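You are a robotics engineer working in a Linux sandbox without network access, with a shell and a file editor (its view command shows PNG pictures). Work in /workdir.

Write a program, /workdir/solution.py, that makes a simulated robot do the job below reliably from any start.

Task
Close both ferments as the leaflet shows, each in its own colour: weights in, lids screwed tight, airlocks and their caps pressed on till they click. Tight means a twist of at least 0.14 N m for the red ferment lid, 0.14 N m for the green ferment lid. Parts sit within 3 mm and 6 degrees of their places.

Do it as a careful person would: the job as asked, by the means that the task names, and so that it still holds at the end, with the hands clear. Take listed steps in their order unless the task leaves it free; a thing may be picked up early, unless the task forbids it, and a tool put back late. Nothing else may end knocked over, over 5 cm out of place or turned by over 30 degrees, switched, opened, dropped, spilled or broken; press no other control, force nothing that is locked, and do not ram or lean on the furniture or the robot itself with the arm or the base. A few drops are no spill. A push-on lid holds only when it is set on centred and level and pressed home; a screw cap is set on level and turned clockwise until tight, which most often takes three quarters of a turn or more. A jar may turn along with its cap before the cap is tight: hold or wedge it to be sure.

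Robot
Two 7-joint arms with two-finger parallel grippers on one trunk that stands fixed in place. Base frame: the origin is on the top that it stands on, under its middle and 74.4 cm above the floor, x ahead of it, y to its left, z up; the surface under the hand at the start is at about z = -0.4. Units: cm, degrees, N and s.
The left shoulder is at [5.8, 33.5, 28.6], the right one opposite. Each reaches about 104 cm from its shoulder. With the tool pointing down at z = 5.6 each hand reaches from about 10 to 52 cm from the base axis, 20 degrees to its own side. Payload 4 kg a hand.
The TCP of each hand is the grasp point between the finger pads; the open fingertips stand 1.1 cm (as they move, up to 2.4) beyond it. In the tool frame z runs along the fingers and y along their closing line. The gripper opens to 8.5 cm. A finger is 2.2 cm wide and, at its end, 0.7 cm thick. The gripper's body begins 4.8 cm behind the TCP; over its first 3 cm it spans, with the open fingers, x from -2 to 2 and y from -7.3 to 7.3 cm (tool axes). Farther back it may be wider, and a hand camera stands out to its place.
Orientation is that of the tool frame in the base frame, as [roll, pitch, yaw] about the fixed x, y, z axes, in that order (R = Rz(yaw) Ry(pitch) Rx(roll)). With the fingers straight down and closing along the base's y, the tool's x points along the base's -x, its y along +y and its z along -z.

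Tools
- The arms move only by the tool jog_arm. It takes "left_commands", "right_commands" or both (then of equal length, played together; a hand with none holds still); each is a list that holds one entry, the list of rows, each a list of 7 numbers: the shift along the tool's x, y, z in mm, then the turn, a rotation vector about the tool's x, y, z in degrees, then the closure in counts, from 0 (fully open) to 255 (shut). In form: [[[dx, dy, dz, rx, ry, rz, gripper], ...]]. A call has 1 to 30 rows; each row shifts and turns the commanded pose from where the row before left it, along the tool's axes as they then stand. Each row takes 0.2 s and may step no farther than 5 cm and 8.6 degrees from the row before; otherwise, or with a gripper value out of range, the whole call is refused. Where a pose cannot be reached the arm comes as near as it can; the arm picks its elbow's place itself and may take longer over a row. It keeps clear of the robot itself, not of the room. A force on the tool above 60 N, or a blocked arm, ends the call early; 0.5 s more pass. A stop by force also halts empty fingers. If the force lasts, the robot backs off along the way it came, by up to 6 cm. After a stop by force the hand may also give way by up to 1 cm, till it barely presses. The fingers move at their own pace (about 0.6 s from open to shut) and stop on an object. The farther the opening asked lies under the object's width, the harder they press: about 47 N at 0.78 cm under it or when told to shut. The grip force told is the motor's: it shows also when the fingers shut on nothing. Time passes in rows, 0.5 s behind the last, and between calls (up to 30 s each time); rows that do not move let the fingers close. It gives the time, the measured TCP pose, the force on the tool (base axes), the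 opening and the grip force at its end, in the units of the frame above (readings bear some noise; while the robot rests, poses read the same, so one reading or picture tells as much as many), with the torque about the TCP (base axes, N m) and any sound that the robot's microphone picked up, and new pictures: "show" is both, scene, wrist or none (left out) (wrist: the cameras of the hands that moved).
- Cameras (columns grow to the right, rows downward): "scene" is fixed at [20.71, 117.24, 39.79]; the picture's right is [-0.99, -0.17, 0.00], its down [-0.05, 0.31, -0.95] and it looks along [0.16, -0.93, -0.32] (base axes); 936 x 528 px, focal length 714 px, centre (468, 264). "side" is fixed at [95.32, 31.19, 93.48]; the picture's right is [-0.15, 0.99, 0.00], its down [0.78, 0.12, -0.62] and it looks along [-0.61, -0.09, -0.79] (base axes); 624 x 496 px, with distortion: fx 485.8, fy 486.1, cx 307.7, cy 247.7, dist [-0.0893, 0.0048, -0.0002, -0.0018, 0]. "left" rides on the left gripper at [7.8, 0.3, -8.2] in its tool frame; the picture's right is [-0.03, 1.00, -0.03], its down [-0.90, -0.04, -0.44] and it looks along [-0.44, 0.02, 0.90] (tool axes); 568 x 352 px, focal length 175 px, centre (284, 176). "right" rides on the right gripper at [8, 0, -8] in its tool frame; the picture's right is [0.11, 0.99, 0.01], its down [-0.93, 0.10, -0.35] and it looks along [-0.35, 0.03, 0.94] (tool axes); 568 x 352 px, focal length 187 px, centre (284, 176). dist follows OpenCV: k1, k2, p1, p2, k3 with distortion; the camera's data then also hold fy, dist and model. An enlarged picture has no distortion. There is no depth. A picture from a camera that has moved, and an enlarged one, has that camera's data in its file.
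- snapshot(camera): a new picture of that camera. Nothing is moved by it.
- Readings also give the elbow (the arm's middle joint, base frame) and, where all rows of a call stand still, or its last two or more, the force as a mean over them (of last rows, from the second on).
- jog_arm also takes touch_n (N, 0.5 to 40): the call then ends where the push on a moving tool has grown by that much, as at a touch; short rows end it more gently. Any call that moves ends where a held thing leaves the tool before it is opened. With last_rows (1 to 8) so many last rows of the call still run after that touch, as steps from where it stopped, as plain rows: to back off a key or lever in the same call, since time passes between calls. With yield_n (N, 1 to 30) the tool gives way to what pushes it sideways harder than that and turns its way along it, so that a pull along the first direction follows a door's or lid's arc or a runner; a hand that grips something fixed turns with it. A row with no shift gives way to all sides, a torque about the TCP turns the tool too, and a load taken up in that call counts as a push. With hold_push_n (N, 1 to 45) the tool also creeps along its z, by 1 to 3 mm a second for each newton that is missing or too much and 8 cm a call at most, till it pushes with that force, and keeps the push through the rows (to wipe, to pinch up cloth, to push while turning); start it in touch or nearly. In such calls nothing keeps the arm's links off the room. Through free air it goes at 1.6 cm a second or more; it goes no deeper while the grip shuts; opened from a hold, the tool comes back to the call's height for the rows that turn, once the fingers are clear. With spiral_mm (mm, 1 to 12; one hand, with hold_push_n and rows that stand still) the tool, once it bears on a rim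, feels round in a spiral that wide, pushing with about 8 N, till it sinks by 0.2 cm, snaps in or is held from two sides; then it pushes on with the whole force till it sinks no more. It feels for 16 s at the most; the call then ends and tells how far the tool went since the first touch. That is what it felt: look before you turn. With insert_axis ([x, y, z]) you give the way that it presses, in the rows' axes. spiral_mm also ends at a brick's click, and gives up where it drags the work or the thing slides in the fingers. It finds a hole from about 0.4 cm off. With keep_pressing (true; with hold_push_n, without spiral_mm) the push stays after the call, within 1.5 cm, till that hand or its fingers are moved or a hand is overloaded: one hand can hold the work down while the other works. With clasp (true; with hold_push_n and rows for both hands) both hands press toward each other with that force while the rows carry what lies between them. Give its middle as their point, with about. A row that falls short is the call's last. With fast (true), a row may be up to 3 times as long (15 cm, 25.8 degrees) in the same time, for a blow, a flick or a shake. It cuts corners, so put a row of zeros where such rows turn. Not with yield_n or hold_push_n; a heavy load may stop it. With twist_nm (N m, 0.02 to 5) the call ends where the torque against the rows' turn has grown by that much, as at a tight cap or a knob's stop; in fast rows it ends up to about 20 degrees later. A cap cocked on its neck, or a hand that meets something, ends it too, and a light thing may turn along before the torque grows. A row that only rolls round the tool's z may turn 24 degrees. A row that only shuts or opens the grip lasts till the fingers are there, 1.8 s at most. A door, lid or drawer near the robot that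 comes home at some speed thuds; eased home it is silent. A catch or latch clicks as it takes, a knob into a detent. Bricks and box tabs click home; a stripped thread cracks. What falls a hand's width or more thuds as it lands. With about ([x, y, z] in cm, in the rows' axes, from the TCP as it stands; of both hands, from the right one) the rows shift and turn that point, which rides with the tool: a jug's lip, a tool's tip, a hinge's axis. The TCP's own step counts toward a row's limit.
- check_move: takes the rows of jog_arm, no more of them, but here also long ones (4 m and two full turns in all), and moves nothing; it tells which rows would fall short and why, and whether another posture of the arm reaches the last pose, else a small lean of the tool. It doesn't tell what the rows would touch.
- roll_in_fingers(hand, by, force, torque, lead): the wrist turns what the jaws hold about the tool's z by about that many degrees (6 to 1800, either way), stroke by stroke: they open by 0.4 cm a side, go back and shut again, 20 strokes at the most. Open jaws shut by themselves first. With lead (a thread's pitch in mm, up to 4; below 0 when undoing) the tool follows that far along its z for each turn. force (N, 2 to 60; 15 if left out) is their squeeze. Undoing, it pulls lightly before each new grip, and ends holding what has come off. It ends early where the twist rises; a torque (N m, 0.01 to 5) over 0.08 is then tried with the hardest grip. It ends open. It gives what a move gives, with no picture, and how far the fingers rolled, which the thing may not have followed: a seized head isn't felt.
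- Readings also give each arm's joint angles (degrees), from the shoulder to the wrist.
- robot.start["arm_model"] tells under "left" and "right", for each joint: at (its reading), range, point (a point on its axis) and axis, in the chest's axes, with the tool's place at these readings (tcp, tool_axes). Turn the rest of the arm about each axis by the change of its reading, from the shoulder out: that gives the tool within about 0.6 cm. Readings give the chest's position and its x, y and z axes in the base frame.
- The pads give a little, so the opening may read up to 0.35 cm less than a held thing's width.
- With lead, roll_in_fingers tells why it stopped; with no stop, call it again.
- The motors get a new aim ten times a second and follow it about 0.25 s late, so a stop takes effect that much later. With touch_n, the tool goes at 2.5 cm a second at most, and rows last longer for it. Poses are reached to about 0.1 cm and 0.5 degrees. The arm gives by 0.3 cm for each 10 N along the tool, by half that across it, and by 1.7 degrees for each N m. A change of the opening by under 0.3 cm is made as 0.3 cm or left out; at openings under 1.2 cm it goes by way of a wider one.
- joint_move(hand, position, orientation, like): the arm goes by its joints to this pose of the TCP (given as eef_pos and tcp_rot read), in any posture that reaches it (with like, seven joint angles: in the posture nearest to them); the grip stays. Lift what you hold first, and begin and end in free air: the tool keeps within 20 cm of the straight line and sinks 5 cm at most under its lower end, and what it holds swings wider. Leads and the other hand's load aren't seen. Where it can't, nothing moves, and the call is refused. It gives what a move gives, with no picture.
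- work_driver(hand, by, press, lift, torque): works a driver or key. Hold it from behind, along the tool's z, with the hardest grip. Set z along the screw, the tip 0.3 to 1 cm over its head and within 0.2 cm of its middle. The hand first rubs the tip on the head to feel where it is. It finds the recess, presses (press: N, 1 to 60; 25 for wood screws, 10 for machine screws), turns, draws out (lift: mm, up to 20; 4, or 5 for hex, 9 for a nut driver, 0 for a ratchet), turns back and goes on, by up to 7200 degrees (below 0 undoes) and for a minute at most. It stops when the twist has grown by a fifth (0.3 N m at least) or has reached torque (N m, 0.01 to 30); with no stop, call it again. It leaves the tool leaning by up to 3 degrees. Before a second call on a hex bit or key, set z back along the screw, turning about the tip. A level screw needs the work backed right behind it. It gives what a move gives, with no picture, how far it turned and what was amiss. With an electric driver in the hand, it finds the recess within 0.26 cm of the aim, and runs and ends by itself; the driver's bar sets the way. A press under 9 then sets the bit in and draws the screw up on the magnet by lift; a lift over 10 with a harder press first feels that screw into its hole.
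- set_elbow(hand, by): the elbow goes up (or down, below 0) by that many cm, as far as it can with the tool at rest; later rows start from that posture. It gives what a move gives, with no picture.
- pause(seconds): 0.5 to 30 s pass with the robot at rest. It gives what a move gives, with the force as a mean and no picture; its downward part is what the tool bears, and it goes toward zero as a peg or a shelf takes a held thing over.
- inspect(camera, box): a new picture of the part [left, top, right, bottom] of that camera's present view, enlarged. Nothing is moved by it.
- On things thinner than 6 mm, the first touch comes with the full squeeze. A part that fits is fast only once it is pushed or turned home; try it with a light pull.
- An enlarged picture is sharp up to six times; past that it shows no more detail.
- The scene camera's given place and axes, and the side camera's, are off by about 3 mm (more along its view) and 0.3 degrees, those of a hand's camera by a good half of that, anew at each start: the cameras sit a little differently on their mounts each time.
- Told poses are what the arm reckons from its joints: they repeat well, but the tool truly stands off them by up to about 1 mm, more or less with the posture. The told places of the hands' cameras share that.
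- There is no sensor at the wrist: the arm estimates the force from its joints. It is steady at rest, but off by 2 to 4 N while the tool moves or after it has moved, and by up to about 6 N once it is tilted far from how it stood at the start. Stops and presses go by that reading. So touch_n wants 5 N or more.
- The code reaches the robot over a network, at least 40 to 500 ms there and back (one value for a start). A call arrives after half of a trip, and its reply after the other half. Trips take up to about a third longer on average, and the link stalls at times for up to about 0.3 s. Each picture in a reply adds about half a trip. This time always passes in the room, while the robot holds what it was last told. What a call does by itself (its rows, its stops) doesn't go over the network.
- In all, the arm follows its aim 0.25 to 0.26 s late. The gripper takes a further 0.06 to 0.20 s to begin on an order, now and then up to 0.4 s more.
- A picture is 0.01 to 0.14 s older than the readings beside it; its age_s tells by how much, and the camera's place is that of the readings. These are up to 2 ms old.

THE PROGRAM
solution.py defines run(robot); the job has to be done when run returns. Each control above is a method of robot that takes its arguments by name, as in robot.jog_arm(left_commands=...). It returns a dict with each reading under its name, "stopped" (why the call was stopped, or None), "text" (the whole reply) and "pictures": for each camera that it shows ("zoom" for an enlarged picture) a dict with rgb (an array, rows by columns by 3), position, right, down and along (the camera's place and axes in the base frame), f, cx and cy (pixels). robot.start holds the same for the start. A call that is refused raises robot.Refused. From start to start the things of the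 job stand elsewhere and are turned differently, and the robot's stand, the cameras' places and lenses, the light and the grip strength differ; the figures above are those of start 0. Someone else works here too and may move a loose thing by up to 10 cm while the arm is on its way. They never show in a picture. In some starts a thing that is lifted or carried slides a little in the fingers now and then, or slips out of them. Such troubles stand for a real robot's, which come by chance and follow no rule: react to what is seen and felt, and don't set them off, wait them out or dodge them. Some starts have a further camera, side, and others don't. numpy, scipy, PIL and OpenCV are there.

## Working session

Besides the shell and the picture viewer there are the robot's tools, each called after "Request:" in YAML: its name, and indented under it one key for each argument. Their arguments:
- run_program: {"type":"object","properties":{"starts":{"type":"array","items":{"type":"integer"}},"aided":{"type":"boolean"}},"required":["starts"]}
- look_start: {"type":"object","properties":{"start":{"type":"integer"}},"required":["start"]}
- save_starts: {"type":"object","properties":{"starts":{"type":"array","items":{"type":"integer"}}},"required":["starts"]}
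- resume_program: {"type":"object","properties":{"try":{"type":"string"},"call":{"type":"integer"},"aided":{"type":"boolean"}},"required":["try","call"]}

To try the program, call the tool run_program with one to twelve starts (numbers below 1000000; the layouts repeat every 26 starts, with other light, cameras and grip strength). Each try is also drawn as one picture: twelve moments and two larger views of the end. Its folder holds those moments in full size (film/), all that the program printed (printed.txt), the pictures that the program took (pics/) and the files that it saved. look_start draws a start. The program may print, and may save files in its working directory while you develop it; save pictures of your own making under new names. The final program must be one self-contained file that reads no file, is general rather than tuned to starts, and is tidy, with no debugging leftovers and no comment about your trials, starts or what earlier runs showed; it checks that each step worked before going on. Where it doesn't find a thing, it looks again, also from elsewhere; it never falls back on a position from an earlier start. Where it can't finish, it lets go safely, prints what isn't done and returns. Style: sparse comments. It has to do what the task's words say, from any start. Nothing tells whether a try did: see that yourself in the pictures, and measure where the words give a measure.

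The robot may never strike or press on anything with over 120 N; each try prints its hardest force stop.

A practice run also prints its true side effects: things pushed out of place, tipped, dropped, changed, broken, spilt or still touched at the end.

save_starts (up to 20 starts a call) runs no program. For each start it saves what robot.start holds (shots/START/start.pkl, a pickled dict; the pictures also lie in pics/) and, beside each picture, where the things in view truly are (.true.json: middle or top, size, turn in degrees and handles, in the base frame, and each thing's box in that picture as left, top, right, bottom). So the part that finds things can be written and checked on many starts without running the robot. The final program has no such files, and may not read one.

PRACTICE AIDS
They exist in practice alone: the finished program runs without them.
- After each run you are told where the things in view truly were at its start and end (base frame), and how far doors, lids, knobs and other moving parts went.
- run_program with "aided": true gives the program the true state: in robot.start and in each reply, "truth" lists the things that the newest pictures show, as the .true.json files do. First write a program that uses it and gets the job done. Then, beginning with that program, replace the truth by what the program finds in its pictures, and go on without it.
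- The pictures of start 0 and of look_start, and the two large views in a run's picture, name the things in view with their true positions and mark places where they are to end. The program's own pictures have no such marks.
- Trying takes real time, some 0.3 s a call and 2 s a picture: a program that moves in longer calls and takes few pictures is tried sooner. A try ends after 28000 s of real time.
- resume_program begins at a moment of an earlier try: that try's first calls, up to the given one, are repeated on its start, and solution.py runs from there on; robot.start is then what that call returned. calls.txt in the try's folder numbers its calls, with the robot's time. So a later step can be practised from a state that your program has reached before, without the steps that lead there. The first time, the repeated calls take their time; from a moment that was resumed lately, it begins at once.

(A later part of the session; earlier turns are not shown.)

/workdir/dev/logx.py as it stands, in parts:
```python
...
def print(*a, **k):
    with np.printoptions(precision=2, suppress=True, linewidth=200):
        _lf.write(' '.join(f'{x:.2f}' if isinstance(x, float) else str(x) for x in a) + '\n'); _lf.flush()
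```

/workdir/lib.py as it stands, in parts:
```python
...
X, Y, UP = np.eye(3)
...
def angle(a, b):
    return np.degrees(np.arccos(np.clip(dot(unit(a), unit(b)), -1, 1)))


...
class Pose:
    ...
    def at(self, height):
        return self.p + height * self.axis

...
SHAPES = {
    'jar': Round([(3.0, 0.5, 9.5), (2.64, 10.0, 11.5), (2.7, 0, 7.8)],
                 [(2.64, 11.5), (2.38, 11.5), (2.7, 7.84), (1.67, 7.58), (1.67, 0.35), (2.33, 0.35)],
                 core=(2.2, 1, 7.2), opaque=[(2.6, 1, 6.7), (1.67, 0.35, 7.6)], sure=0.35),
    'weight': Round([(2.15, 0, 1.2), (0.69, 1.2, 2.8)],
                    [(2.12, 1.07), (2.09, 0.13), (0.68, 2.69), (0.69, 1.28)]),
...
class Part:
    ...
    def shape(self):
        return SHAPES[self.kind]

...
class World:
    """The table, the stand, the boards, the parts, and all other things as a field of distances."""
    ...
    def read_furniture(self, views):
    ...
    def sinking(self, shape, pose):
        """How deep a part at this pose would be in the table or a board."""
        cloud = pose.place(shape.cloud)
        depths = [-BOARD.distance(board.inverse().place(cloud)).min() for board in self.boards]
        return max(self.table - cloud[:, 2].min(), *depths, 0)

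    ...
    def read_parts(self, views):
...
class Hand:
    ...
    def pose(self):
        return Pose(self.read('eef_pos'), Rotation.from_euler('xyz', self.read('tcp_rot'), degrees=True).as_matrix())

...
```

```bash
cd /workdir && cat src/25_fit.py src/30_world.py
```

```text
# ---------------------------------------------------------------- fitting outlines

FREE = (0.5, 0.5, 0.5, 10, 10, 10)
LEVEL = (1, 1, 1, 0.01, 0.01, 5)
SIDEWAYS = (1, 1, 0.02, 0.01, 0.01, 5)
GRIPPED = (0.04, 0.02, 0.04, 0.3, 0.7, 0.3)
SLID = (0.08, 0.02, 0.12, 0.3, 1.5, 0.3)
RESTING = (0.1, 0.1, 0.02, 0.1, 0.1, 0.1)
FIXED = (0.02, 0.02, 0.02, 0.1, 0.1, 0.1)


@dataclass
class Fit:
    pose: Pose
    match: float


def doubled(normals):
    return np.stack([normals[..., 0] ** 2 - normals[..., 1] ** 2, 2 * normals[..., 0] * normals[..., 1]], -1)


def nearest_edges(view, pixels, normals, spread):
    """For each outline pixel, how far along its normal an edge lies, and how sure that is."""
    step = max(0.6, spread / 5)
    offsets = step * np.arange(-int(3 * spread / step) - 1, int(3 * spread / step) + 2)
    line = pixels[:, None] + offsets[:, None] * normals[:, None]
    aside = normals[:, None, ::-1] * [1, -1]
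    tensor = sum(sample(view.tensor, line + k * aside) for k in (-1.5, 0, 1.5)) / 3
    across = dot(tensor[..., :2], doubled(normals)[:, None])
    strength = np.sqrt(np.maximum(2.5 * across - 1.5 * tensor[..., 2], 0))
    before, here, after = strength[:, :-2], strength[:, 1:-1], strength[:, 2:]
    peak = (here > before) & (here >= after)
    offsets = offsets[1:-1] + peak * 0.5 * step * (before - after) / np.minimum(before - 2 * here + after, -1e-6)
    near = peak * np.exp(-0.5 * (offsets / spread) ** 2)
    sure = (near * here ** 2 / (here ** 2 + 1.5 * view.grain + 4)).max(1)
    share = (near * here) ** 2
    return (share * offsets).sum(1) / (share.sum(1) + 1e-9), sure


def refine(shape, pose, views, loose=FREE, pivot=None, start=0.25):
    """Move the pose till its outline lies on the edges in all views.

    loose tells how far it is expected to shift along and turn about the pivot's axes.
    Each picture may slide a little as well, since no camera's aim is known exactly.
    """
    pivot = pivot or pose
    stiffness = np.concatenate([1 / np.square(loose)] + [[(400 / view.f) ** 2] * 2 for view in views])
    state, moved = np.zeros(len(stiffness)), pose
    for spread in [*np.geomspace(start, 0.04, 9), 0.04, 0.04]:
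        normal, gradient, found, length = np.diag(stiffness), -stiffness * state, 0, 0
        for i, view in enumerate(views):
            points, pixels, normals, lengths = view.trace(shape, moved)
            lengths = lengths * view.shows(points)
            if lengths.sum() < 1:
                continue
            points, pixels, normals, lengths = (item[lengths > 0] for item in (points, pixels, normals, lengths))
            scale, slide = np.median(view.scale(points)), slice(6 + 2 * i, 8 + 2 * i)
            offsets, sure = nearest_edges(view, pixels + state[slide], normals, max(spread * scale, 1.0))
            pull = dot(view.project(points + 0.01 * np.eye(3)[:, None]) - pixels, normals).T * 100
            rows = np.zeros((len(points), len(state)))
            rows[:, :3] = pull @ pivot.rot
            rows[:, 3:6] = np.radians(np.cross(points - pivot.p, pull) @ pivot.rot)
            rows[:, slide] = normals
            weighted = rows.T * lengths * sure / (0.5 + (0.03 * scale) ** 2)
            normal, gradient = normal + weighted @ rows, gradient + weighted @ offsets
            found, length = found + lengths @ sure, length + lengths.sum()
        state = state + np.linalg.solve(normal, gradient)
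        change = Pose(state[:3], Rotation.from_rotvec(state[3:6], degrees=True).as_matrix())
        moved = pivot @ change @ pivot.inverse() @ pose
    return Fit(moved, found / (length + 1))


def rank(shape, poses, shifts, views, spread, colour=None):
    """Score every pose at every shift by edge directions and colour, shaped (poses, shifts)."""
    found, length, tinted, seen = 0, 0, 0, 0
    for view in views:
        points, pixels, normals, lengths = view.trace(shape, poses)
        middle = points.mean((0, 1))
        slides = np.float32(view.project(middle + shifts) - view.project(middle))[:, None]
        edges = sample(view.edges(spread * view.scale(middle)), np.float32(pixels)[:, None] + slides)
        wanted = np.float32(np.dstack([doubled(normals) * lengths[..., None], 0 * lengths]))
        found = found + edges.reshape(*edges.shape[:2], -1) @ wanted.reshape(len(wanted), -1, 1)
        length = length + edges[..., 2] @ np.float32(lengths)[..., None]
        if colour:
            inside = np.float32(view.project(poses.place(shape.inside)))[:, None] + slides
            clear = sample(view.clear, inside)
            tinted, seen = tinted + (sample(view.tint(colour), inside) * clear).sum(-1), seen + clear.sum(-1)
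    return (found / (0.5 * length + 0.5 * length.max() + 1))[..., 0] + 0.5 * tinted / (seen + 1)


def peaks(score, size, count):
    """Indices of the highest local maxima."""
    tops = np.argwhere((score == ndimage.maximum_filter(score, size)) & (score > 0))
    return [tuple(top) for top in tops[np.argsort(-score[tuple(tops.T)])[:count]]]


def blobs(shape, colour, views, area, floor, doubt):
    """Places within the area (x and y ranges) where all views show a patch of this colour."""
    radius = min(shape.core[0], 2.4)
    heights = np.arange(min(shape.radius, shape.height / 2), min(shape.core[2], 6) + THICK + 0.6)
    axes = [np.arange(*area[0], 0.4), np.arange(*area[1], 0.4), floor + heights]
    cells = grid(*axes).reshape(*map(len, axes), 3)
    total, seen = 0, 0
    for view in views:
        pixels = view.project(cells)
        clear = sample(view.clear, pixels)
        total, seen = total + clear * np.log(sample(view.tint(colour), pixels) + 0.15), seen + clear
    agreed = (np.exp(total / np.maximum(seen, 1)) - 0.15) * (seen >= min(2, len(views)))
    patch = ndimage.gaussian_filter(agreed, (1.3 * radius, 1.3 * radius, 0))
    around = [np.roll(patch, at, (0, 1)) for at in np.rint(circle(shape.radius + 2.2)[:, :2] / 0.4).astype(int)]
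    score = patch - np.quantile(around, 0.7, axis=0)
    tops = {top: score[top] * (1 - 2 * doubt(cells[top])) for top in peaks(score, (9, 9, 15), 40)}
    return [cells[top] for top in sorted(tops, key=tops.get)[-(9 if colour == 'pale' else 5):] if tops[top] > 0.05]


def track(shape, pose, views, distance=0.6, degrees=8.0, starts=1):
    """The best fit within this distance and lean of the pose."""
    middle = Pose(pose.at(shape.height / 2), pose.rot)
    leans = np.linspace(-degrees, degrees, 1 + 2 * int(np.ceil(degrees * shape.height / 48)))
    turns = Rotation.from_rotvec(grid(leans, leans, [0]), degrees=True).as_matrix()
    poses = middle @ Pose(np.zeros((len(turns), 3)), turns) @ middle.inverse() @ pose
    steps = np.linspace(-distance, distance, 7)
    shifts = grid(steps, steps, steps[1:-1])
    score = rank(shape, poses, shifts, views, distance / 6)
    fits = [refine(shape, poses[i].shifted(shifts[score[i].argmax()]), views, FREE, middle, distance / 4)
            for i in np.argsort(-score.max(1))[:starts]]
    return max(fits, key=lambda fit: fit.match)


def fit_held(shape, tool, held, view):
    """The best fit of a part in the fingers, which leave it free only to slide and to pitch."""
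    slides = grid(np.linspace(-0.9, 0.9, 19), np.linspace(-21, 21, 15), np.linspace(-1.6, 1.6, 21))
    doubts = np.abs(slides) @ [0.1, 0.004, 0.03]
    poses = tool @ Pose(slides * [1, 0, 1], turn(Y, slides[:, 1])) @ held
    score = rank(shape, poses, np.zeros((1, 3)), [view], 0.06)[:, 0] - doubts
    unmoved = refine(shape, tool @ held, [view], GRIPPED, tool, 0.12)
    results = [(unmoved.match + 0.03, unmoved)]
    straight = np.flatnonzero(norm(slides[:, :2]) < 0.01)
    for i in [*np.argsort(-score)[:6], *straight[np.argsort(-score[straight])[:2]]]:
        fit = refine(shape, poses[i], [view], SLID, tool, 0.08)
        results.append((fit.match - doubts[i], fit))
    return max(results, key=lambda result: result[0])[1]


AXES = np.vstack([direction(tilt, np.linspace(0, 360, 1 + int(29 * np.sin(np.radians(tilt))), endpoint=False))
                  for tilt in (0, 18, 34, 50, 63, 76, 90, 104, 122, 150, 180)])


def search(shape, colour, views, area, floor, doubt):
    """Scored fits of a part that rests in any attitude on the floor, or a board higher, within the area."""
    axes, steps = np.tile(AXES, (2, 1)), np.linspace(-1, 1, 9) * (0.8 + 0.1 * shape.height)
    shifts, guesses = grid(steps, steps, [0]), []
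    for spot in blobs(shape, colour, views, area, floor, doubt):
        near = sorted((view for view in views if view.shows(spot)), key=lambda view: norm(view.eye - spot))[:4]
        feet = spot - np.mean(shape.core[1:]) * axes
        feet[:, 2] = floor + shape.underside(axes) + np.repeat([0, THICK], len(AXES))
        poses = Pose(feet, frame(axes, [0.3, 0.4, 0.5]))
        score = rank(shape, poses, shifts, near, 0.5 * steps[5], colour)
        best = score.max(1) + 0.04 * (axes[:, 2] > 0.99) - 0.05 * (axes[:, 2] < -0.4)
        for _ in range(3):
            i = best.argmax()
            guesses.append((best[i] - doubt(spot), poses[i].shifted(shifts[score[i].argmax()]), near))
            best[angle(axes, axes[i]) < 20] = -np.inf
    for _, pose, near in sorted(guesses, key=lambda guess: -guess[0])[:8]:
        fit = track(shape, pose, near)
        if shape.bore and fit.pose.axis[2] < 0:
            fit.pose = flipped(shape, fit.pose)
        tint = tint_of(shape, fit.pose, colour, near)
        if tint > 0.25:
            yield fit.match + 0.2 * min(tint, 0.8) - 0.1 * (fit.pose.axis[2] < -0.2), fit


def tint_of(shape, pose, colour, views):
    points = pose.place(shape.inside)
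    values = [sample(view.tint(colour), view.project(points))[view.shows(points)] for view in views]
    return np.concatenate([[0], *values]).mean()


def flipped(shape, pose):
    return pose @ Pose(shape.flip * UP, DOWN)


def openness(shape, pose, views):
    """How much the foot end of a cup looks like its open one: dark within, and with the right edges."""
    darkness = []
    for view in views:
        grey = view.rgb.mean(2)
        rim = np.max([sample(grey, view.project(pose.place(circle(r))))
                      for r in np.linspace(shape.bore, shape.radius - 0.04, 4)], axis=0)
        inside = sample(grey, view.project(pose.place(circle(0.75 * shape.bore))))
        darkness.append(np.median(np.log((rim + 10) / (inside + 10))))
    this_way, other_way = (refine(shape, way, views, start=0.1).match for way in (pose, flipped(shape, pose)))
    return np.mean(darkness) + this_way - other_way


def camera_correction(tool, views):
    """How a hand camera sits off its told place, judged by where it sees the open pads."""
    camera, steps = views[0].camera, np.linspace(-0.56, 0.56, 17)
    shifts = grid(steps, steps, steps) @ camera.rot.T
    best = shifts[rank(PADS, tool.shifted(shifts), np.zeros((1, 3)), views, 0.03).argmax()]
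    fit = refine(PADS, tool.shifted(best), views, (0.5, 0.5, 0.5, 0.01, 0.01, 0.3), camera, 0.05)
    return camera.inverse() @ tool @ fit.pose.inverse() @ camera, fit.match


def find_slabs(slab, views, area, heights, count):
    """Fits of a slab that lies flat within the area at one of these heights, the best first."""
    cell, half = 0.4, 40
    points, steps, _ = slab.outline(ORIGIN, np.array([1, 1, 1e3]))
    flat = steps / np.sqrt(norm(steps))[:, None]
    levels, yaws = np.unique(points[steps[:, 2] == 0, 2].round(1)), np.arange(0, 180, 4)
    xs, ys = np.arange(*area[0], cell), np.arange(*area[1], cell)
    score = np.zeros((len(heights), len(yaws), len(xs), len(ys)), np.float32)
    for (i, height), level in itertools.product(enumerate(heights), levels):
        cells = grid(xs, ys, [height + level]).reshape(len(xs), len(ys), 3)
        total, seen = 0, 0.7
        for view in views:
            pixels = view.project(cells)
            edges = sample(view.edges(0.2 * view.f / (view.eye[2] - height)), pixels)
            ways = unit(view.project(cells + 0.1 * direction(90, [0, 45])[:, None, None]) - pixels)
            total, seen = total - dot(edges[..., :2], doubled(ways)), seen + edges[..., 2]
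        chosen = points[:, 2].round(1) == level
        for j, rot in enumerate(turn(UP, yaws)):
            kernel = np.zeros((2 * half + 1, 2 * half + 1, 2), np.float32)
            at = np.rint(points[chosen] @ rot.T / cell).astype(int) + half
            np.add.at(kernel, (at[:, 0], at[:, 1]), doubled(flat[chosen] @ rot.T))
            score[i, j] += sum(cv2.filter2D(np.float32(total[k] / seen), -1, kernel[..., k]) for k in (0, 1))
    fits = []
    for x, y in peaks(score.max((0, 1)), 11, count):
        i, j = np.unravel_index(score[..., x, y].argmax(), score.shape[:2])
        poses = [Pose(np.array([xs[x], ys[y], heights[i]]), turn(UP, yaws[j] + more)) for more in (0, 180)]
        fits.append(max((refine(slab, pose, views, LEVEL, start=0.4) for pose in poses), key=lambda fit: fit.match))
    return sorted(fits, key=lambda fit: -fit.match)


def surface_points(views, table):
    """Points on textured surfaces, by stereo between pictures taken a few cm apart."""
    main = views[0]
    logs = [np.log(blur(view.rgb, 0.7) + 20) for view in views]
    texture, *others = (image - blur(image, 3) for image in logs)
    power = blur(dot(texture, texture), 1.8)
    pixels = grid(*map(np.arange, power.shape))[:, ::-1].reshape(*power.shape, 2)
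    rays = np.dstack([(pixels - main.centre) / main.f, np.ones_like(power)]) @ main.axes
    corners = ([120, 120, 240, 240], [200, 360, 360, 200])
    nearness, step = np.linspace(1 / 150, 1 / (main.eye[2] - table - 29), 110, retstep=True)
    score = np.zeros((len(nearness), *power.shape), np.float32)
    for layer, near in zip(score, nearness):
        level = main.eye - rays[corners] / rays[corners][:, 2:] / near
        for view, other in zip(views[1:], others):
            move = cv2.getPerspectiveTransform(np.float32(view.project(level)), np.float32(pixels[corners]))
            moved = cv2.warpPerspective(other, move, power.shape[::-1])
            layer += blur(dot(texture, moved), 1.8) / (power + blur(dot(moved, moved), 1.8) + 0.0006)
    best = score.argmax(0).clip(1, len(nearness) - 2)
    before, here, after = (np.take_along_axis(score, best[None] + i, 0)[0] for i in (-1, 0, 1))
    for i, layer in enumerate(score):
        layer[np.abs(best - i) < 5] = -1
    sure = np.int16(best * ((here > 0.75) & (here > score.max(0) + 0.12) & (rays[..., 2] < -0.2)) * main.clear)
    cv2.filterSpeckles(sure, 0, 25, 1)
    near = nearness[best] + 0.5 * step * (before - after) / np.minimum(before - 2 * here + after, -1e-6)
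    chosen = (sure > 0) & (dot(texture, texture) > power)
    return main.eye - rays[chosen] / rays[chosen][:, 2:] / near[chosen][:, None]
# ---------------------------------------------------------------- what is where

BENCH = ((4, 64), (-76, 76))
COLOURS = ('red', 'green')
# Each kind of part: what carries it, the height of its foot on that, and how far it slides in.
SEATS = {
    'jar': (None, 0.2, 1.9),
    'weight': ('jar', 7.83, 3.67),
    'lid': ('jar', 10.22, 1.28),
    'airlock': ('lid', 0.78, 1.22),
    'bell': ('airlock', 3.22, 5.28),
    'cap': ('airlock', 7.67, 0.83),
}


@dataclass(eq=False)
class Part:
    kind: str
    ferment: str
    pose: Pose = None
    fitted: bool = False
    astray: bool = False
    tries: int = 0
    false_places: list = field(default_factory=list)

    @property
    def shape(self):
        return SHAPES[self.kind]

    @property
    def colour(self):
        return 'pale' if self.kind in ('weight', 'bell') else self.ferment

    @property
    def entry(self):
        return SEATS[self.kind][2]

    @property
    def middle(self):
        return self.pose.at(self.shape.height / 2)

    @property
    def lies_either_way(self):
        """Whether its ends can't be told apart from above."""
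        return self.kind in ('jar', 'bell', 'cap') and abs(self.pose.axis[2]) < 0.5

    def __str__(self):
        return f"{self.ferment} ferment's {self.kind}"


class World:
    """The table, the stand, the boards, the parts, and all other things as a field of distances."""

    CELL, CORNER, SIZE = 0.7, np.array([-10, -95, -3]), (140, 272, 60)

    def __init__(self, shoulders):
        self.parts = {(colour, kind): Part(kind, colour) for kind in SHAPES for colour in COLOURS}
        self.posts = [(Round([(7, -2, 1), (5.5, 0, top[2] + 6)]), Pose(at_height(top, 0))) for top in shoulders]
        self.posts.append((Round([(9, -2, 14), (5, 0, 70)]), ORIGIN))
        self.table, self.stand, self.boards = 0, None, []
        self.sockets = {}
        self.clutter = np.full(self.SIZE, 50, np.float32)

    def ring(self, colour):
        return self.stand @ self.sockets[colour][0]

    def carrier(self, part):
        return self.parts.get((part.ferment, SEATS[part.kind][0]))

    def stack(self, colour):
        return [part for part in self.parts.values() if part.fitted and part.ferment == colour]

    def seat(self, part):
        carrier = self.carrier(part)
        return (carrier.pose if carrier else self.ring(part.ferment)) @ Pose(SEATS[part.kind][1] * UP)

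    def read_furniture(self, views):
        stands = find_slabs(STAND, views, BENCH, (-0.9, 0.1), 3)
        if not stands or stands[0].match < 0.4:
            raise Setback('the stand is not in sight')

        def redder_first(stand):
            labels = [(stand @ place).place(LABEL) for place, _ in STAND.sockets]
            hues = [[sample(view.hues[..., 0], view.project(label)).mean() for label in labels]
                    for view in views if view.shows(np.vstack(labels)).all()]
            return sum(first - second for first, second in hues)

        ways = [stands[0].pose @ Pose(np.zeros(3), turn(UP, yaw)) for yaw in (0, 180)]
        ways[1] = ways[1].shifted(ways[0].place(RING_MIDDLE)[0] - ways[1].place(RING_MIDDLE)[0])
        self.stand = refine(STAND, max(ways, key=lambda way: abs(redder_first(way))), views, LEVEL).pose
        self.sockets = dict(zip(COLOURS, STAND.sockets[::1 if redder_first(self.stand) > 0 else -1]))
        self.table = self.stand.p[2]
        self.boards = []
        for fit in find_slabs(BOARD, views, BENCH, [self.table], 7):
            apart = all(norm(fit.pose.p - slab.p) > 12 for slab in [self.stand, *self.boards])
            if apart and fit.match > 0.45 and tint_of(BOARD, fit.pose, 'pale', views) < 0.3:
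                self.boards.append(Pose(at_height(fit.pose.p, self.table), fit.pose.rot))
        del self.boards[len(COLOURS):]
        for part in self.parts.values():
            if part.fitted:
                part.pose = self.seat(part)

    def perches(self):
        """The tops of what is on the stand, where a falling part may come to rest."""
        for colour in COLOURS:
            tops = [part.pose.at(part.shape.height) for part in self.stack(colour)]
            yield max([self.ring(colour).at(RING.height), *tops], key=lambda top: top[2])

    def sinking(self, shape, pose):
        """How deep a part at this pose would be in the table or a board."""
        cloud = pose.place(shape.cloud)
        depths = [-BOARD.distance(board.inverse().place(cloud)).min() for board in self.boards]
        return max(self.table - cloud[:, 2].min(), *depths, 0)

    def seek(self, part, views, area=BENCH):
        """Search these views for a loose part, away from where the others are."""
        shape, others = part.shape, [other for other in self.parts.values() if other.pose and other is not part]

        def doubt(place):
            taken = any(other.shape.distance(other.pose.inverse().place(place[None]))[0] < 0.1 for other in others)
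            refuted = any(norm(place - false) < 2 for false in part.false_places)
            remote = min(norm((place - slab.p)[:2]) for slab in [self.stand, *self.boards])
            return taken + 0.3 * refuted + 0.015 * max(remote - 20, 0) * (not part.tries)

        def merit(result):
            score, fit = result
            return score - doubt(fit.pose.at(shape.height / 2)) - 0.15 * ramp(self.sinking(shape, fit.pose), 0.3, 0.6)

        zones = [(area, self.table)]
        if part.tries:
            zones += [(top[:2, None] + [-5, 5], top[2] - THICK) for top in self.perches()]
        results = [result for zone in zones for result in search(shape, part.colour, views, *zone, doubt)]
        return max(results, key=merit)[1] if results else None

    def read_parts(self, views):
        loose = [part for part in self.parts.values() if not part.fitted]
        for part in loose:
            part.pose = None
        for kind in ('lid', 'weight', 'cap', 'jar', 'airlock', 'bell'):
            pair = [part for part in loose if part.kind == kind]
            for part in pair:
                fit = self.seek(part, views)
                part.pose = fit.pose if fit and fit.match > 0.75 * part.shape.sure else None
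            if len(pair) == 2 and all(part.colour == 'pale' and part.pose for part in pair):
                first, second = pair
                if (first.pose.p - second.pose.p) @ (self.ring(first.ferment).p - self.ring(second.ferment).p) < 0:
                    first.pose, second.pose = second.pose, first.pose
        for part in loose:
            part.astray = not part.pose or part.pose.axis[2] < -0.2

    def read_clutter(self, points):
        self.clutter[:] = 50
        points = points[points[:, 2] > self.table + 1]
        points = points[self.gaps(points, floor=False) > 2]
        cells = np.rint((points - self.CORNER) / self.CELL).astype(int)
        cells = cells[((cells >= 0) & (cells < self.SIZE)).all(1)]
        counts = np.zeros(self.SIZE, np.float32)
        np.add.at(counts, tuple(cells.T), 1)
        solid = (counts > 0) & (27 * ndimage.uniform_filter(counts, 3) > 5.5)
        levels = np.arange(self.SIZE[2])
        tops = ndimage.grey_closing((solid * levels).max(2), (3, 9))
        self.clutter = np.float32(ndimage.distance_transform_edt(levels >= tops[..., None] + (tops[..., None] > 0),
                                                                 self.CELL))

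    def gaps(self, points, without=(), floor=True):
        """The distance from each point to the nearest thing, as far as 6 cm."""
        flat = points.reshape(-1, 3)
        cells = (flat - self.CORNER) / self.CELL
        gaps = np.minimum(ndimage.map_coordinates(self.clutter, cells.T, order=1, mode='nearest'), 6)
        if floor:
            gaps = np.minimum(gaps, flat[:, 2] - self.table)
        bodies = [(part.shape, part.pose) for part in self.parts.values() if part.pose and part not in without]
        bodies += [(STAND, self.stand)] * bool(self.stand) + [(BOARD, board) for board in self.boards]
        for shape, pose in bodies + self.posts:
            corners = pose.place(shape.cloud)
            near = ((flat > corners.min(0) - 6) & (flat < corners.max(0) + 6)).all(1)
            gaps[near] = np.minimum(gaps[near], shape.distance(pose.inverse().place(flat[near])))
        return gaps.reshape(points.shape[:-1])

    def hides(self, points, eyes, without):
        """Which points lie behind other parts, for each of the eyes."""
        hidden = np.zeros((len(eyes), len(points)), bool)
        for part in self.parts.values():
            if part.pose and part not in without:
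                into = part.pose.inverse()
                hidden |= part.shape.hides(into.place(points), into.place(eyes)[:, None], part.shape.body)
        return hidden
```

```bash
cd /workdir && cat src/40_hand.py src/50_plan.py; cat tmp/t5.py
```

```text
# ---------------------------------------------------------------- one arm

class Hand:
    """One arm with its gripper and camera. `held` is the pose of its `part` in the tool frame."""

    def __init__(self, robot, readings, side):
        self.robot, self.readings, self.side = robot, readings, side
        self.chain = Chain(readings['arm_model'][side], readings['chest position'], readings['chest axes'])
        self.mirror = np.array([1, np.sign(self.chain.shoulder[1]), 1])
        picture = readings['pictures'][side]
        self.mount = self.pose.inverse() @ camera_of(picture)
        self.f, self.centre = picture['f'], np.array([picture['cx'], picture['cy']])
        self.correction, self.opening = ORIGIN, OPEN
        self.other = self.part = self.held = None
        self.clicked = False

    def read(self, name):
        return np.array(self.readings[f'{self.side}_{name}'])

    @property
    def pose(self):
        return Pose(self.read('eef_pos'), Rotation.from_euler('xyz', self.read('tcp_rot'), degrees=True).as_matrix())

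    @property
    def load(self):
        return self.pose @ self.held

    @property
    def width(self):
        return float(self.read('gripper_width'))

    @property
    def posture(self):
        return self.chain.nearest(self.pose, self.read('joint angles'))[0]

    @property
    def room(self):
        """How far the wrist can still turn clockwise."""
        return 160 - self.read('joint angles')[6] * np.sign(self.chain.axes[6] @ self.chain.rot[:, 2])

    @property
    def cloud(self):
        """Points on the gripper and its load, in the tool frame."""
        load = [self.held.place(self.part.shape.cloud)] if self.part else []
        return np.vstack(tool_blocks(max(self.width, self.opening)) + load)

    def note(self, reply):
        self.readings.update(reply)
        self.clicked |= bool(re.search('heard:.*(snap|click)', reply['text']))
        if self.part and ('left the tool' in reply['text'] or self.width < self.opening + 0.12):
            part = self.part
            part.pose, self.part, self.held = self.load, None, None
            raise Dropped(f'the {part} slipped out')
        return reply['stopped']

    def jog(self, steps, **options):
        """Play rows of shifts and turns; return why they stopped early, if they did."""
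        closure = round(255 * (1 - np.clip(self.opening / OPEN, 0, 1)))
        rows = [[*map(float, step), closure] for step in steps]
        for first in range(0, len(rows), 30):
            if stop := self.note(self.robot.jog_arm(**{f'{self.side}_commands': [rows[first:first + 30]]}, **options)):
                return stop
        return None

    def follow(self, path, **options):
        """Play a path whose first pose stands for the present one."""
        starts = Pose(np.vstack([self.pose.p, path.p[1:-1]]), np.concatenate([[self.pose.rot], path.rot[1:-1]]))
        steps = starts.inverse() @ path[1:]
        return self.jog(np.c_[10 * steps.p, Rotation.from_matrix(steps.rot).as_rotvec(degrees=True)], **options)

    def line(self, goal, speed=15.0, **options):
        start = self.pose
        spin = Rotation.from_matrix(start.rot.T @ goal.rot).as_rotvec(degrees=True)
        shares = np.linspace(0, 1, 2 + int(max(norm(goal.p - start.p) / speed / 0.2, norm(spin) / 8)))[:, None]
        turns = Rotation.from_rotvec(shares * spin, degrees=True).as_matrix()
        return self.follow(Pose(start.p + shares * (goal.p - start.p), start.rot @ turns), **options)

    def swing_to(self, goal, posture):
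        """Go by the joints, where rows don't lead; the arm stays put if it finds no way."""
        angles = Rotation.from_matrix(goal.rot @ turn(Y, 0.01)).as_euler('xyz', degrees=True)
        with contextlib.suppress(self.robot.Refused):
            self.note(self.robot.joint_move(hand=self.side, position=goal.p.tolist(), orientation=angles.tolist(),
                                            like=posture.tolist()))

    def wind_back(self, room):
        for _ in range(2):
            if (back := room - self.room) > 10:
                rows = int(back / 20) + 1
                self.jog([[0, 0, 0, 0, 0, -back / rows]] * rows)

    def trim(self, goal):
        """Go straight to the goal, and take up what is left of the move."""
        for _ in range(3):
            if not self.pose.near(goal, 0.04, 0.3):
                self.line(goal, 6)
        if not self.pose.near(goal, 0.3, 2):
            raise Setback(f'the {self.side} hand is kept from its place')

    def grip(self, opening):
        self.opening = min(opening, OPEN)
        self.jog(np.zeros((1, 6)))

    def release(self, opening):
        if self.part:
            self.part.pose = self.load
        self.part = self.held = None
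        self.grip(opening)

    def enlarge(self, middle, zoom):
        size = np.rint(2 * self.centre / zoom)
        corner = np.clip(np.rint(middle - size / 2), 0, 2 * self.centre - size)
        box = [int(value) for value in (*corner, *(corner + size))]
        return self.robot.inspect(camera=self.side, box=box)['pictures']['zoom']

    def picture_of(self, cloud):
        local = (self.pose @ self.mount).inverse().place(cloud)
        pixels = self.f * local[:, :2] / np.maximum(local[:, 2:], 1) + self.centre
        low, high = pixels.min(0), pixels.max(0)
        return self.enlarge((low + high) / 2, np.clip((2 * self.centre / (high - low)).min(), 1.2, 5.5))

    def view(self, picture, with_load=False):
        """The picture with the gripper masked out, and with_load its part too."""
        view = View(picture, self.correction)
        for block in tool_blocks(self.width)[:9]:
            view.hide(self.pose.place(block))
        if self.part and with_load:
            for r, low, high in self.part.shape.body:
                view.hide(self.load.place(np.vstack([circle(r + 0.1, low - 0.1), circle(r + 0.1, high)])))
        return view

    def look(self, shape, pose, margin=1.2, with_load=True):
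        cloud = (pose.place(shape.cloud)[:, None] + circle(margin, 0, 6)).reshape(-1, 3)
        return self.view(self.picture_of(cloud), with_load)

    def would_see(self, tools, points):
        """Which points would be in the picture with the tool at each of these poses."""
        camera, (columns, rows) = self.pose @ self.mount, 2 * self.centre.astype(int)
        blank = dict(zip(('right', 'down', 'along'), camera.rot.T), position=camera.p, f=self.f,
                     cx=self.centre[0], cy=self.centre[1], rgb=np.zeros((rows, columns, 3)))
        return self.view(blank, True).shows((self.pose @ tools.inverse()).place(points))

    def snapshot(self):
        return self.view(self.robot.snapshot(camera=self.side)['pictures'][self.side])

    def panorama(self):
        middles = self.centre * grid([0.685, 1.315], [0.333, 0.953])
        return self.view(stitch([self.enlarge(middle, 3) for middle in middles]))

    def calibrate(self):
        self.grip(OPEN)
        pads = [self.pose.place(grid([-2, 2], side * np.array([3.5, 5.8]), [-2, 2])) for side in (1, -1)]
        correction, match = camera_correction(self.pose, [View(self.picture_of(pad)) for pad in pads])
        if match > 0.7:
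            self.correction = correction
# ---------------------------------------------------------------- choosing grasps and ways

YAWS = np.arange(0, 360, 15)
DETOUR, TOO_COSTLY = 3, 7


@dataclass
class Grasp:
    """A way to hold a part: `held` is its pose in the tool frame; direct ones allow fitting it."""
    held: Pose
    width: float
    direct: bool
    cost: float


def grasps(kind, width, height, depth, leans, direct, cost=0.0):
    """Grasps with the axis, at this height, lying depth behind the fingertips and leaning off the tool."""
    found = []
    for lean in {wrap(sign * lean) for lean in leans for sign in (1, -1)}:
        tool = Pose(height * UP, DOWN @ turn(Y, lean)).advanced(depth - reach(width))
        if SHAPES[kind].distance(tool.place(np.vstack(tool_blocks(width)[8:]))).min() > 0.4:
            found.append(Grasp(tool.inverse(), width, direct, cost + 0.5 * min(abs(lean) / 60, 1.5)))
    return found


GRASPS = {
    'jar': (grasps('jar', 6.0, 7.2, 0, [0], True) + grasps('jar', 6.0, 7.8, 1.3, [15, 30, 45], True, 0.4)
            + grasps('jar', 6.0, 6.8, 1.3, range(45, 95, 9), True, 0.3)
            + grasps('jar', 6.0, 5.5, 1.3, range(45, 95, 9), True) + grasps('jar', 6.0, 3.0, 1.3, [120, 140], False)),
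    'weight': (grasps('weight', 1.38, 1.75, 0, [0], True) + grasps('weight', 1.38, 2.3, 0.5, [20, 40, 60], False)
               + grasps('weight', 4.3, 0.6, 0.4, range(0, 181, 20), False, 0.3)),
    'lid': grasps('lid', 6.1, 0.3, 0, [0], True) + grasps('lid', 6.1, 0.9, 0.4, range(20, 181, 10), False),
    'airlock': (grasps('airlock', 3.2, 5.5, 0, [0], True) + grasps('airlock', 3.2, 6.0, 0.9, range(15, 91, 15), True)
                + grasps('airlock', 3.2, 4.5, 0.9, [105, 125, 145], False)),
    'bell': (grasps('bell', 2.1, 2.6, 0, [0], True) + grasps('bell', 2.1, 3.1, 0.6, range(15, 91, 15), True)
             + grasps('bell', 2.1, 3.0, 0.3, [45, 60], True, 0.3)
             + grasps('bell', 2.1, 1.2, 0.6, [90, 115, 140], False)),
    'cap': grasps('cap', 3.82, 0.3, 0, [0], True) + grasps('cap', 3.82, 0.7, 0.2, range(20, 181, 10), False),
}
# The tilts at which a part may be set down: up to 55 degrees it settles upright, at 90 it stays lying.
RESTS = {'jar': (0, 8, 90), 'weight': (0, 15, 30, 45, 55), 'lid': (0, 15, 30, 45, 55, 90),
         'airlock': (90,), 'bell': (0, 8, 90), 'cap': (0, 15, 30, 45, 90)}


@dataclass
class Pick:
    hand: Hand
    grasp: Grasp
    tool: Pose
    opening: float
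    cost: float
    rest: Pose = None

    @property
    def hover(self):
        return self.tool.advanced(-8)

    def __lt__(self, other):
        return self.cost < other.cost


def pinch(gaps, wanted, weight):
    """The cost of gaps that are narrower than wanted; steep once they close."""
    cost = weight * np.maximum(1 - gaps / wanted, 0) ** 2 + 10 * np.maximum(-gaps, 0)
    return cost.max(-1) + 2 * cost.mean(-1)


def crowding(world, tools, opening, without=()):
    """The cost of how near the tool comes to things at each of these poses."""
    blocks = tool_blocks(opening)
    gaps, fingers = world.gaps(tools.place(np.vstack(blocks)), without), sum(map(len, blocks[:4]))
    return pinch(gaps[..., :fingers], 0.5, 1.2) + pinch(gaps[..., fingers:], 2.5, 3)


def effort(hand, tools, also=()):
    """The cost of reaching each pose, and the poses in `also` from it in the same posture."""
    chain = hand.chain
    postures = chain.easiest(tools)
    strains = [chain.strain(postures)] + [chain.strain(chain.nearest(other, postures)) for other in also]
    bulges = tools.place(np.array([chain.wrist, chain.wrist / 2, 0.6 * hand.mount.p]))
    beside_other = pinch(norm(bulges[..., :2] - chain.shoulder[:2] * [1, -1]) - 16, 9, 2)
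    return np.max(strains, axis=0) + beside_other + np.abs(postures - hand.posture).max(1) / 700


def placings(world, hand, part, held, width, targets, rise):
    """The least cost and its tool pose for bringing a held part down from `rise` to any of the targets."""
    tools = targets @ held.inverse()
    costs = effort(hand, tools, [tools.shifted(rise * UP), tools.advanced(-6)])
    able = costs < TOO_COSTLY
    if able.any():
        without = [other for other in world.parts.values() if other is part or other.fitted
                   and other.kind != 'lid' and norm((other.pose.p - targets.p[0])[:2]) < 1]
        costs[able] += np.maximum(crowding(world, tools[able], width + 1, without),
                                  crowding(world, tools[able].advanced(-5), width + 1, without))
    return costs.min(), tools[costs.argmin()]


def goal_of(world, part, held, width):
    """Where the part is let go: on its seat, or as near it as the fingers can follow."""
    seat = world.seat(part)
    if part.kind != 'bell':
        return seat
    free_length = held.inverse().place(tool_blocks(width)[0])[:, 2].min()
    return seat.advanced(part.entry - free_length + 0.15)


def fitting(world, hand, part, held, width):
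    """The cost and the tool pose of the best way to bring a held part to its seat."""
    return placings(world, hand, part, held, width, goal_of(world, part, held, width).spun(YAWS), part.entry + 5)


def picks(world, hands, part, pose, direct):
    """For each hand and grasp, the best way to take the part at this pose; the cheapest first."""
    found = []
    for hand, grasp in itertools.product(hands, GRASPS[part.kind]):
        if direct and not grasp.direct:
            continue
        tools = Pose(pose.p, any_frame(pose.axis)).spun(YAWS) @ grasp.held.inverse()
        costs = grasp.cost + effort(hand, tools, [tools.advanced(-8), tools.shifted(8 * UP)])
        costs += 2 * tools.rot[:, 2, 1] ** 2 + 0.004 * norm(pose.p - hand.chain.shoulder)
        able = (costs < TOO_COSTLY) & (tools.axis[:, 2] < 0.1)
        if able.any():
            tools, options = tools[able], []
            costs = costs[able] + crowding(world, tools, grasp.width, [part]) / 2
            for slack, price in ((2.2, 0), (1.1, 0.3)):
                opening = grasp.width + slack
                way = [crowding(world, tools.advanced(-back), opening, [part]) for back in (0, 3, 8)]
                total = costs + price + np.max(way, axis=0)
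                options.append(Pick(hand, grasp, tools[total.argmin()], opening, total.min()))
            found.append(min(options))
    return sorted(found)


def direct_pick(world, hands, part, pose):
    """The best pick that takes the part from this pose straight to its seat."""
    best = Pick(None, None, None, 0, 4 * TOO_COSTLY)
    for pick in picks(world, hands, part, pose, True):
        if pick < best:
            pick.cost += fitting(world, pick.hand, part, pick.grasp.held, pick.grasp.width)[0]
            best = min(best, pick)
    return best


def free_spots(world, hand, part):
    """Level places with room to set the part down, each with the cost of going on from there."""
    hands = [hand, hand.other]
    groups = [board.place(grid(np.arange(-8, 9, 2), np.arange(-5, 6, 2), [THICK])) for board in world.boards]
    groups += [world.stand.place(grid(side * np.arange(0, 25, 3), np.arange(-18, 19, 3), [0])) for side in (1, -1)]
    chosen = []
    for spots in groups:
        around = world.gaps(spots[:, None] + np.vstack([circle(r, 3, 8) for r in (1, 3, 5)]), [part]).min(1)
        tools = Pose(spots + 3 * UP, DOWN)[:, None].spun(YAWS[::6])
        strain = np.min([effort(one, tools.flat).reshape(len(spots), -1) for one in hands], axis=(0, 2))
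        room = around + 0.2 * world.gaps(spots + 6 * UP, [part]) - strain - 0.02 * np.abs(spots[:, 0] - 34)
        if around[room.argmax()] > 2:
            spot = spots[room.argmax()]
            chosen.append((spot, direct_pick(world, hands, part, Pose(spot)).cost))
    return chosen


def resting_place(world, hand, part, held, width, spots):
    """The cost, tool pose and final pose of the best way to set a held part down."""
    options = [(np.inf, None, None)]
    for (spot, onward), tilt in itertools.product(spots, RESTS[part.kind]):
        for rot in turn(Y, [tilt, -tilt][:1 + (tilt > 0)]):
            local = Pose(at_height(-rot[:, 2] * part.shape.height / 2, part.shape.underside(rot[:, 2])), rot)
            cost, tool = placings(world, hand, part, held, width, Pose(spot).spun(YAWS) @ local, 8)
            cost += onward + tilt / 25 + 0.005 * norm(spot - part.pose.p)
            options.append((cost, tool, tool @ held if tilt == 90 else Pose(spot)))
    return min(options, key=lambda option: option[0])


def choose_pick(world, hands, part):
    """The best pick from which the part can be fitted, or else be set down to be taken anew."""
    best = direct_pick(world, hands, part, part.pose)
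    if best.cost > DETOUR + 1:
        spots = free_spots(world, hands[0], part)
        for pick in picks(world, hands, part, part.pose, False)[:12]:
            cost, _, pick.rest = resting_place(world, pick.hand, part, pick.grasp.held, pick.grasp.width, spots)
            pick.cost += cost + DETOUR
            best = min(best, pick)
    if best.hand is None:
        raise Setback(f'no way to take the {part}')
    return best


def route(world, hand, goal, posture):
    """Poses that lead to the goal, straight in the joints and raised as far as things require."""
    chain, start, cloud = hand.chain, hand.pose, hand.cloud
    other_arm = hand.other.chain.spine(hand.other.read('joint angles')[None])[0]
    options = []
    for top in world.table + np.array([0, 14, 20, 27, 35, 45]):
        ends = [Pose(at_height(end.p, max(end.p[2], top)), end.rot) for end in (start, goal)]
        knots = [hand.posture, chain.nearest(ends[0], hand.posture)[0], chain.nearest(ends[1], posture)[0], posture]
        fine = np.vstack([np.linspace(a, b, 40) for a, b in itertools.pairwise(knots)])
        poses = chain.forward(fine)
        steps = poses[:-1].inverse() @ poses[1:]
        rows = np.maximum(norm(steps.p) / 4, np.degrees(Rotation.from_matrix(steps.rot).magnitude()) / 7)
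        clock = np.concatenate([[0], np.cumsum(rows + 1e-6)])
        ticks = np.linspace(0, clock[-1], int(clock[-1]) + 2)
        postures = np.stack([np.interp(ticks, clock, joint) for joint in fine.T], 1)
        path, spine = chain.forward(postures), chain.spine(postures)
        gaps = world.gaps(path.place(cloud), [hand.part]).min(1)
        gaps = np.minimum(gaps, norm(spine[:, :, None] - other_arm).min((1, 2)) - 16)
        gaps = np.minimum(gaps, world.gaps(spine[:, 8:16]).min(1) - 2.5)
        cost = pinch(gaps[1:-1, None], 3.5, 3).sum() + 0.1 * len(ticks)
        options.append((cost + np.maximum(-chain.slack(postures), 0).sum(), path))
    return min(options, key=lambda option: option[0])[1]


def overlooks(hand, point, rings):
    """Tool poses, fingers down, that have the camera on these rings (radius, height) over the point."""
    eyes = point + np.vstack([circle(radius, height, 8) for radius, height in rings])
    tools = Pose(eyes)[:, None] @ ORIGIN.spun(YAWS[::3]) @ Pose(np.zeros(3), DOWN) @ Pose(-hand.mount.p)
    return tools.flat


def vantages(world, hand, shape, pose, tools, count, without):
    """Tool poses, out of these, from which the shape is best seen from different sides."""
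    points = pose.place(shape.ring_points)
    eyes = (tools @ hand.mount).p
    seen = hand.would_see(tools, points) & ~world.hides(points, eyes, without)
    costs = effort(hand, tools) + 0.02 * norm(tools.p - tools.p.mean(0)) + 3 * (1 - seen.mean(1))
    costs += pinch(world.gaps(tools.place(hand.cloud), [hand.part]), 3, 4)
    chosen = []
    for _ in range(count):
        chosen.append(costs.argmin())
        costs += 4 * ramp(angle(eyes - pose.p, eyes[chosen[-1]] - pose.p), 24, 5)
        costs += angle(tools.rot[..., 0], tools.rot[chosen[-1], :, 0]) / 300
    return [tools[i] for i in reversed(chosen)]
from dev.ds import *
cv2.setNumThreads(1)
for s in map(int,sys.argv[1:]):
    vs,T,d=(load2 if s in NEW else load)(s); t0=time.time(); w=World([np.array([5.8,y,28.6]) for y in(33.5,-33.5)]); w.read_furniture(vs); t1=time.time(); w.read_parts(vs); o=[]
    for p in w.parts.values():
        if p.pose is None: o.append(f'{p} NONE'); continue
        t=min([t for t in T if KN.get(t['name'])==(p.kind,p.colour)],key=lambda t:norm(p.middle-t['centre'])); e=norm(p.middle-t['centre']); ti=angle(p.pose.axis,UP)
        if e>.45 or abs(ti-t['tilt'])>4: o.append(f"{p} e{e:.2f} {ti:.0f}/{t['tilt']};")
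    t=[t for t in T if t['name']=='ferment stand'][0]
    if s in NEW: w.read_clutter(np.vstack([surface_points(x,w.table) for x in d]))
    pickle.dump(w,open(f'data/world{s}.pkl','wb'))
    print(s,f'{t1-t0:.0f}s {time.time()-t1:.0f}s',len(w.boards),w.ring('red').p[1]>w.ring('green').p[1],w.stand.p-at_height(t['centre'],t['foot_top_z'][0]),*o,flush=True)
```

```bash
cd /workdir && cat > tmp/t9.py <<'E'
from dev.ds import *
cv2.setNumThreads(1)
import lib
s=int(sys.argv[1]); kind=sys.argv[2]
vs,T,d=(load2 if s in NEW else load)(s); w=World([np.array([5.8,y,28.6]) for y in(33.5,-33.5)]); w.read_furniture(vs)
_s=lib.search
def ss(shape,colour,*a):
    r=list(_s(shape,colour,*a))
    if shape is SHAPES[kind]:
        for sc,f in r: print(colour,round(sc,2),round(f.match,2),f.pose.at(shape.height/2).round(2),round(angle(f.pose.axis,UP)),'sink',round(w.sinking(shape,f.pose),2))
        print()
    return r
lib.search=ss
w.read_parts(vs)
print(w.table)
for t in T:
    if KN.get(t['name'],('',))[0]==kind: print(t['name'],t['centre'],t['tilt'])
E
(./py tmp/t9.py 14 jar > tmp/o1.txt &  sleep 2; ./py tmp/t9.py 1 weight > tmp/o2.txt; wait); cat tmp/o1.txt tmp/o2.txt
```

```text
red 0.7 0.54 [26.03 41.91  6.78] 1 sink 0.17
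red 0.44 0.38 [26.13 42.09  6.1 ] 177 sink 0.55
red 0.45 0.29 [26.27 41.38  7.89] 27 sink 0
red 0.31 0.2 [24.2  50.79  2.91] 93 sink 0.59
red 0.32 0.21 [27.29 51.92  2.92] 90 sink 0.52
red 0.3 0.18 [27.13 48.86  3.79] 74 sink 0.57
red 0.29 0.22 [10.64 62.31  2.55] 97 sink 0.81
red 0.25 0.18 [12.02 58.26  3.34] 95 sink 0.59

green 0.6 0.44 [ 41.66 -24.84   6.53] 4 sink 0.54
green 0.53 0.47 [ 41.74 -24.76   5.62] 179 sink 0.12
green 0.4 0.24 [ 41.1  -23.73   7.3 ] 34 sink 0.12
green 0.21 0.11 [ 24.74 -10.58   5.25] 12 sink 0.88
green 0.22 0.15 [ 26.94 -12.15   5.84] 33 sink 0.52
green 0.23 0.18 [ 39.37 -15.5    5.96] 12 sink 0.56
green 0.33 0.26 [44.99 53.99  3.43] 95 sink 0
green 0.2 0.13 [ 27.08 -13.73   2.56] 89 sink 0.57

-0.03176490589991327
chilli jar [25.9, 41.9, 6.8] 0
gherkin jar [41.7, -24.8, 6.8] 0
pale 0.91 0.75 [18.29 15.27  1.18] 33 sink 0.37
pale 0.81 0.71 [ 29.31 -53.24   2.14] 4 sink 0
pale 0.91 0.75 [18.29 15.26  1.19] 32 sink 0.35
pale 0.86 0.85 [ 29.23 -53.22   0.69] 176 sink 0.12
pale 0.85 0.85 [ 29.22 -53.24   0.68] 176 sink 0.11
pale 0.91 0.75 [18.29 15.27  1.19] 32 sink 0.34
pale 0.46 0.3 [46.38 10.07  1.85] 12 sink 0
pale 0.45 0.29 [46.38 10.05  1.55] 21 sink 0

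pale 0.81 0.71 [ 29.31 -53.24   2.14] 4 sink 0
pale 0.86 0.85 [ 29.23 -53.22   0.69] 176 sink 0.12
pale 0.85 0.85 [ 29.22 -53.24   0.68] 176 sink 0.11
pale 0.46 0.3 [46.38 10.07  1.85] 12 sink 0
pale 0.45 0.29 [46.38 10.05  1.55] 21 sink 0
pale 0.43 0.37 [46.28 10.33  0.36] 171 sink 0.34
pale 0.3 0.14 [45.08 -1.7   0.49] 9 sink 0.44
pale 0.33 0.28 [ 52.36 -41.76   1.28] 108 sink 0

-0.7876174602559042
pickle weight [18.3, 15.3, 1.5] 33
pickle weight [29.1, -53.3, 1.9] 0
```

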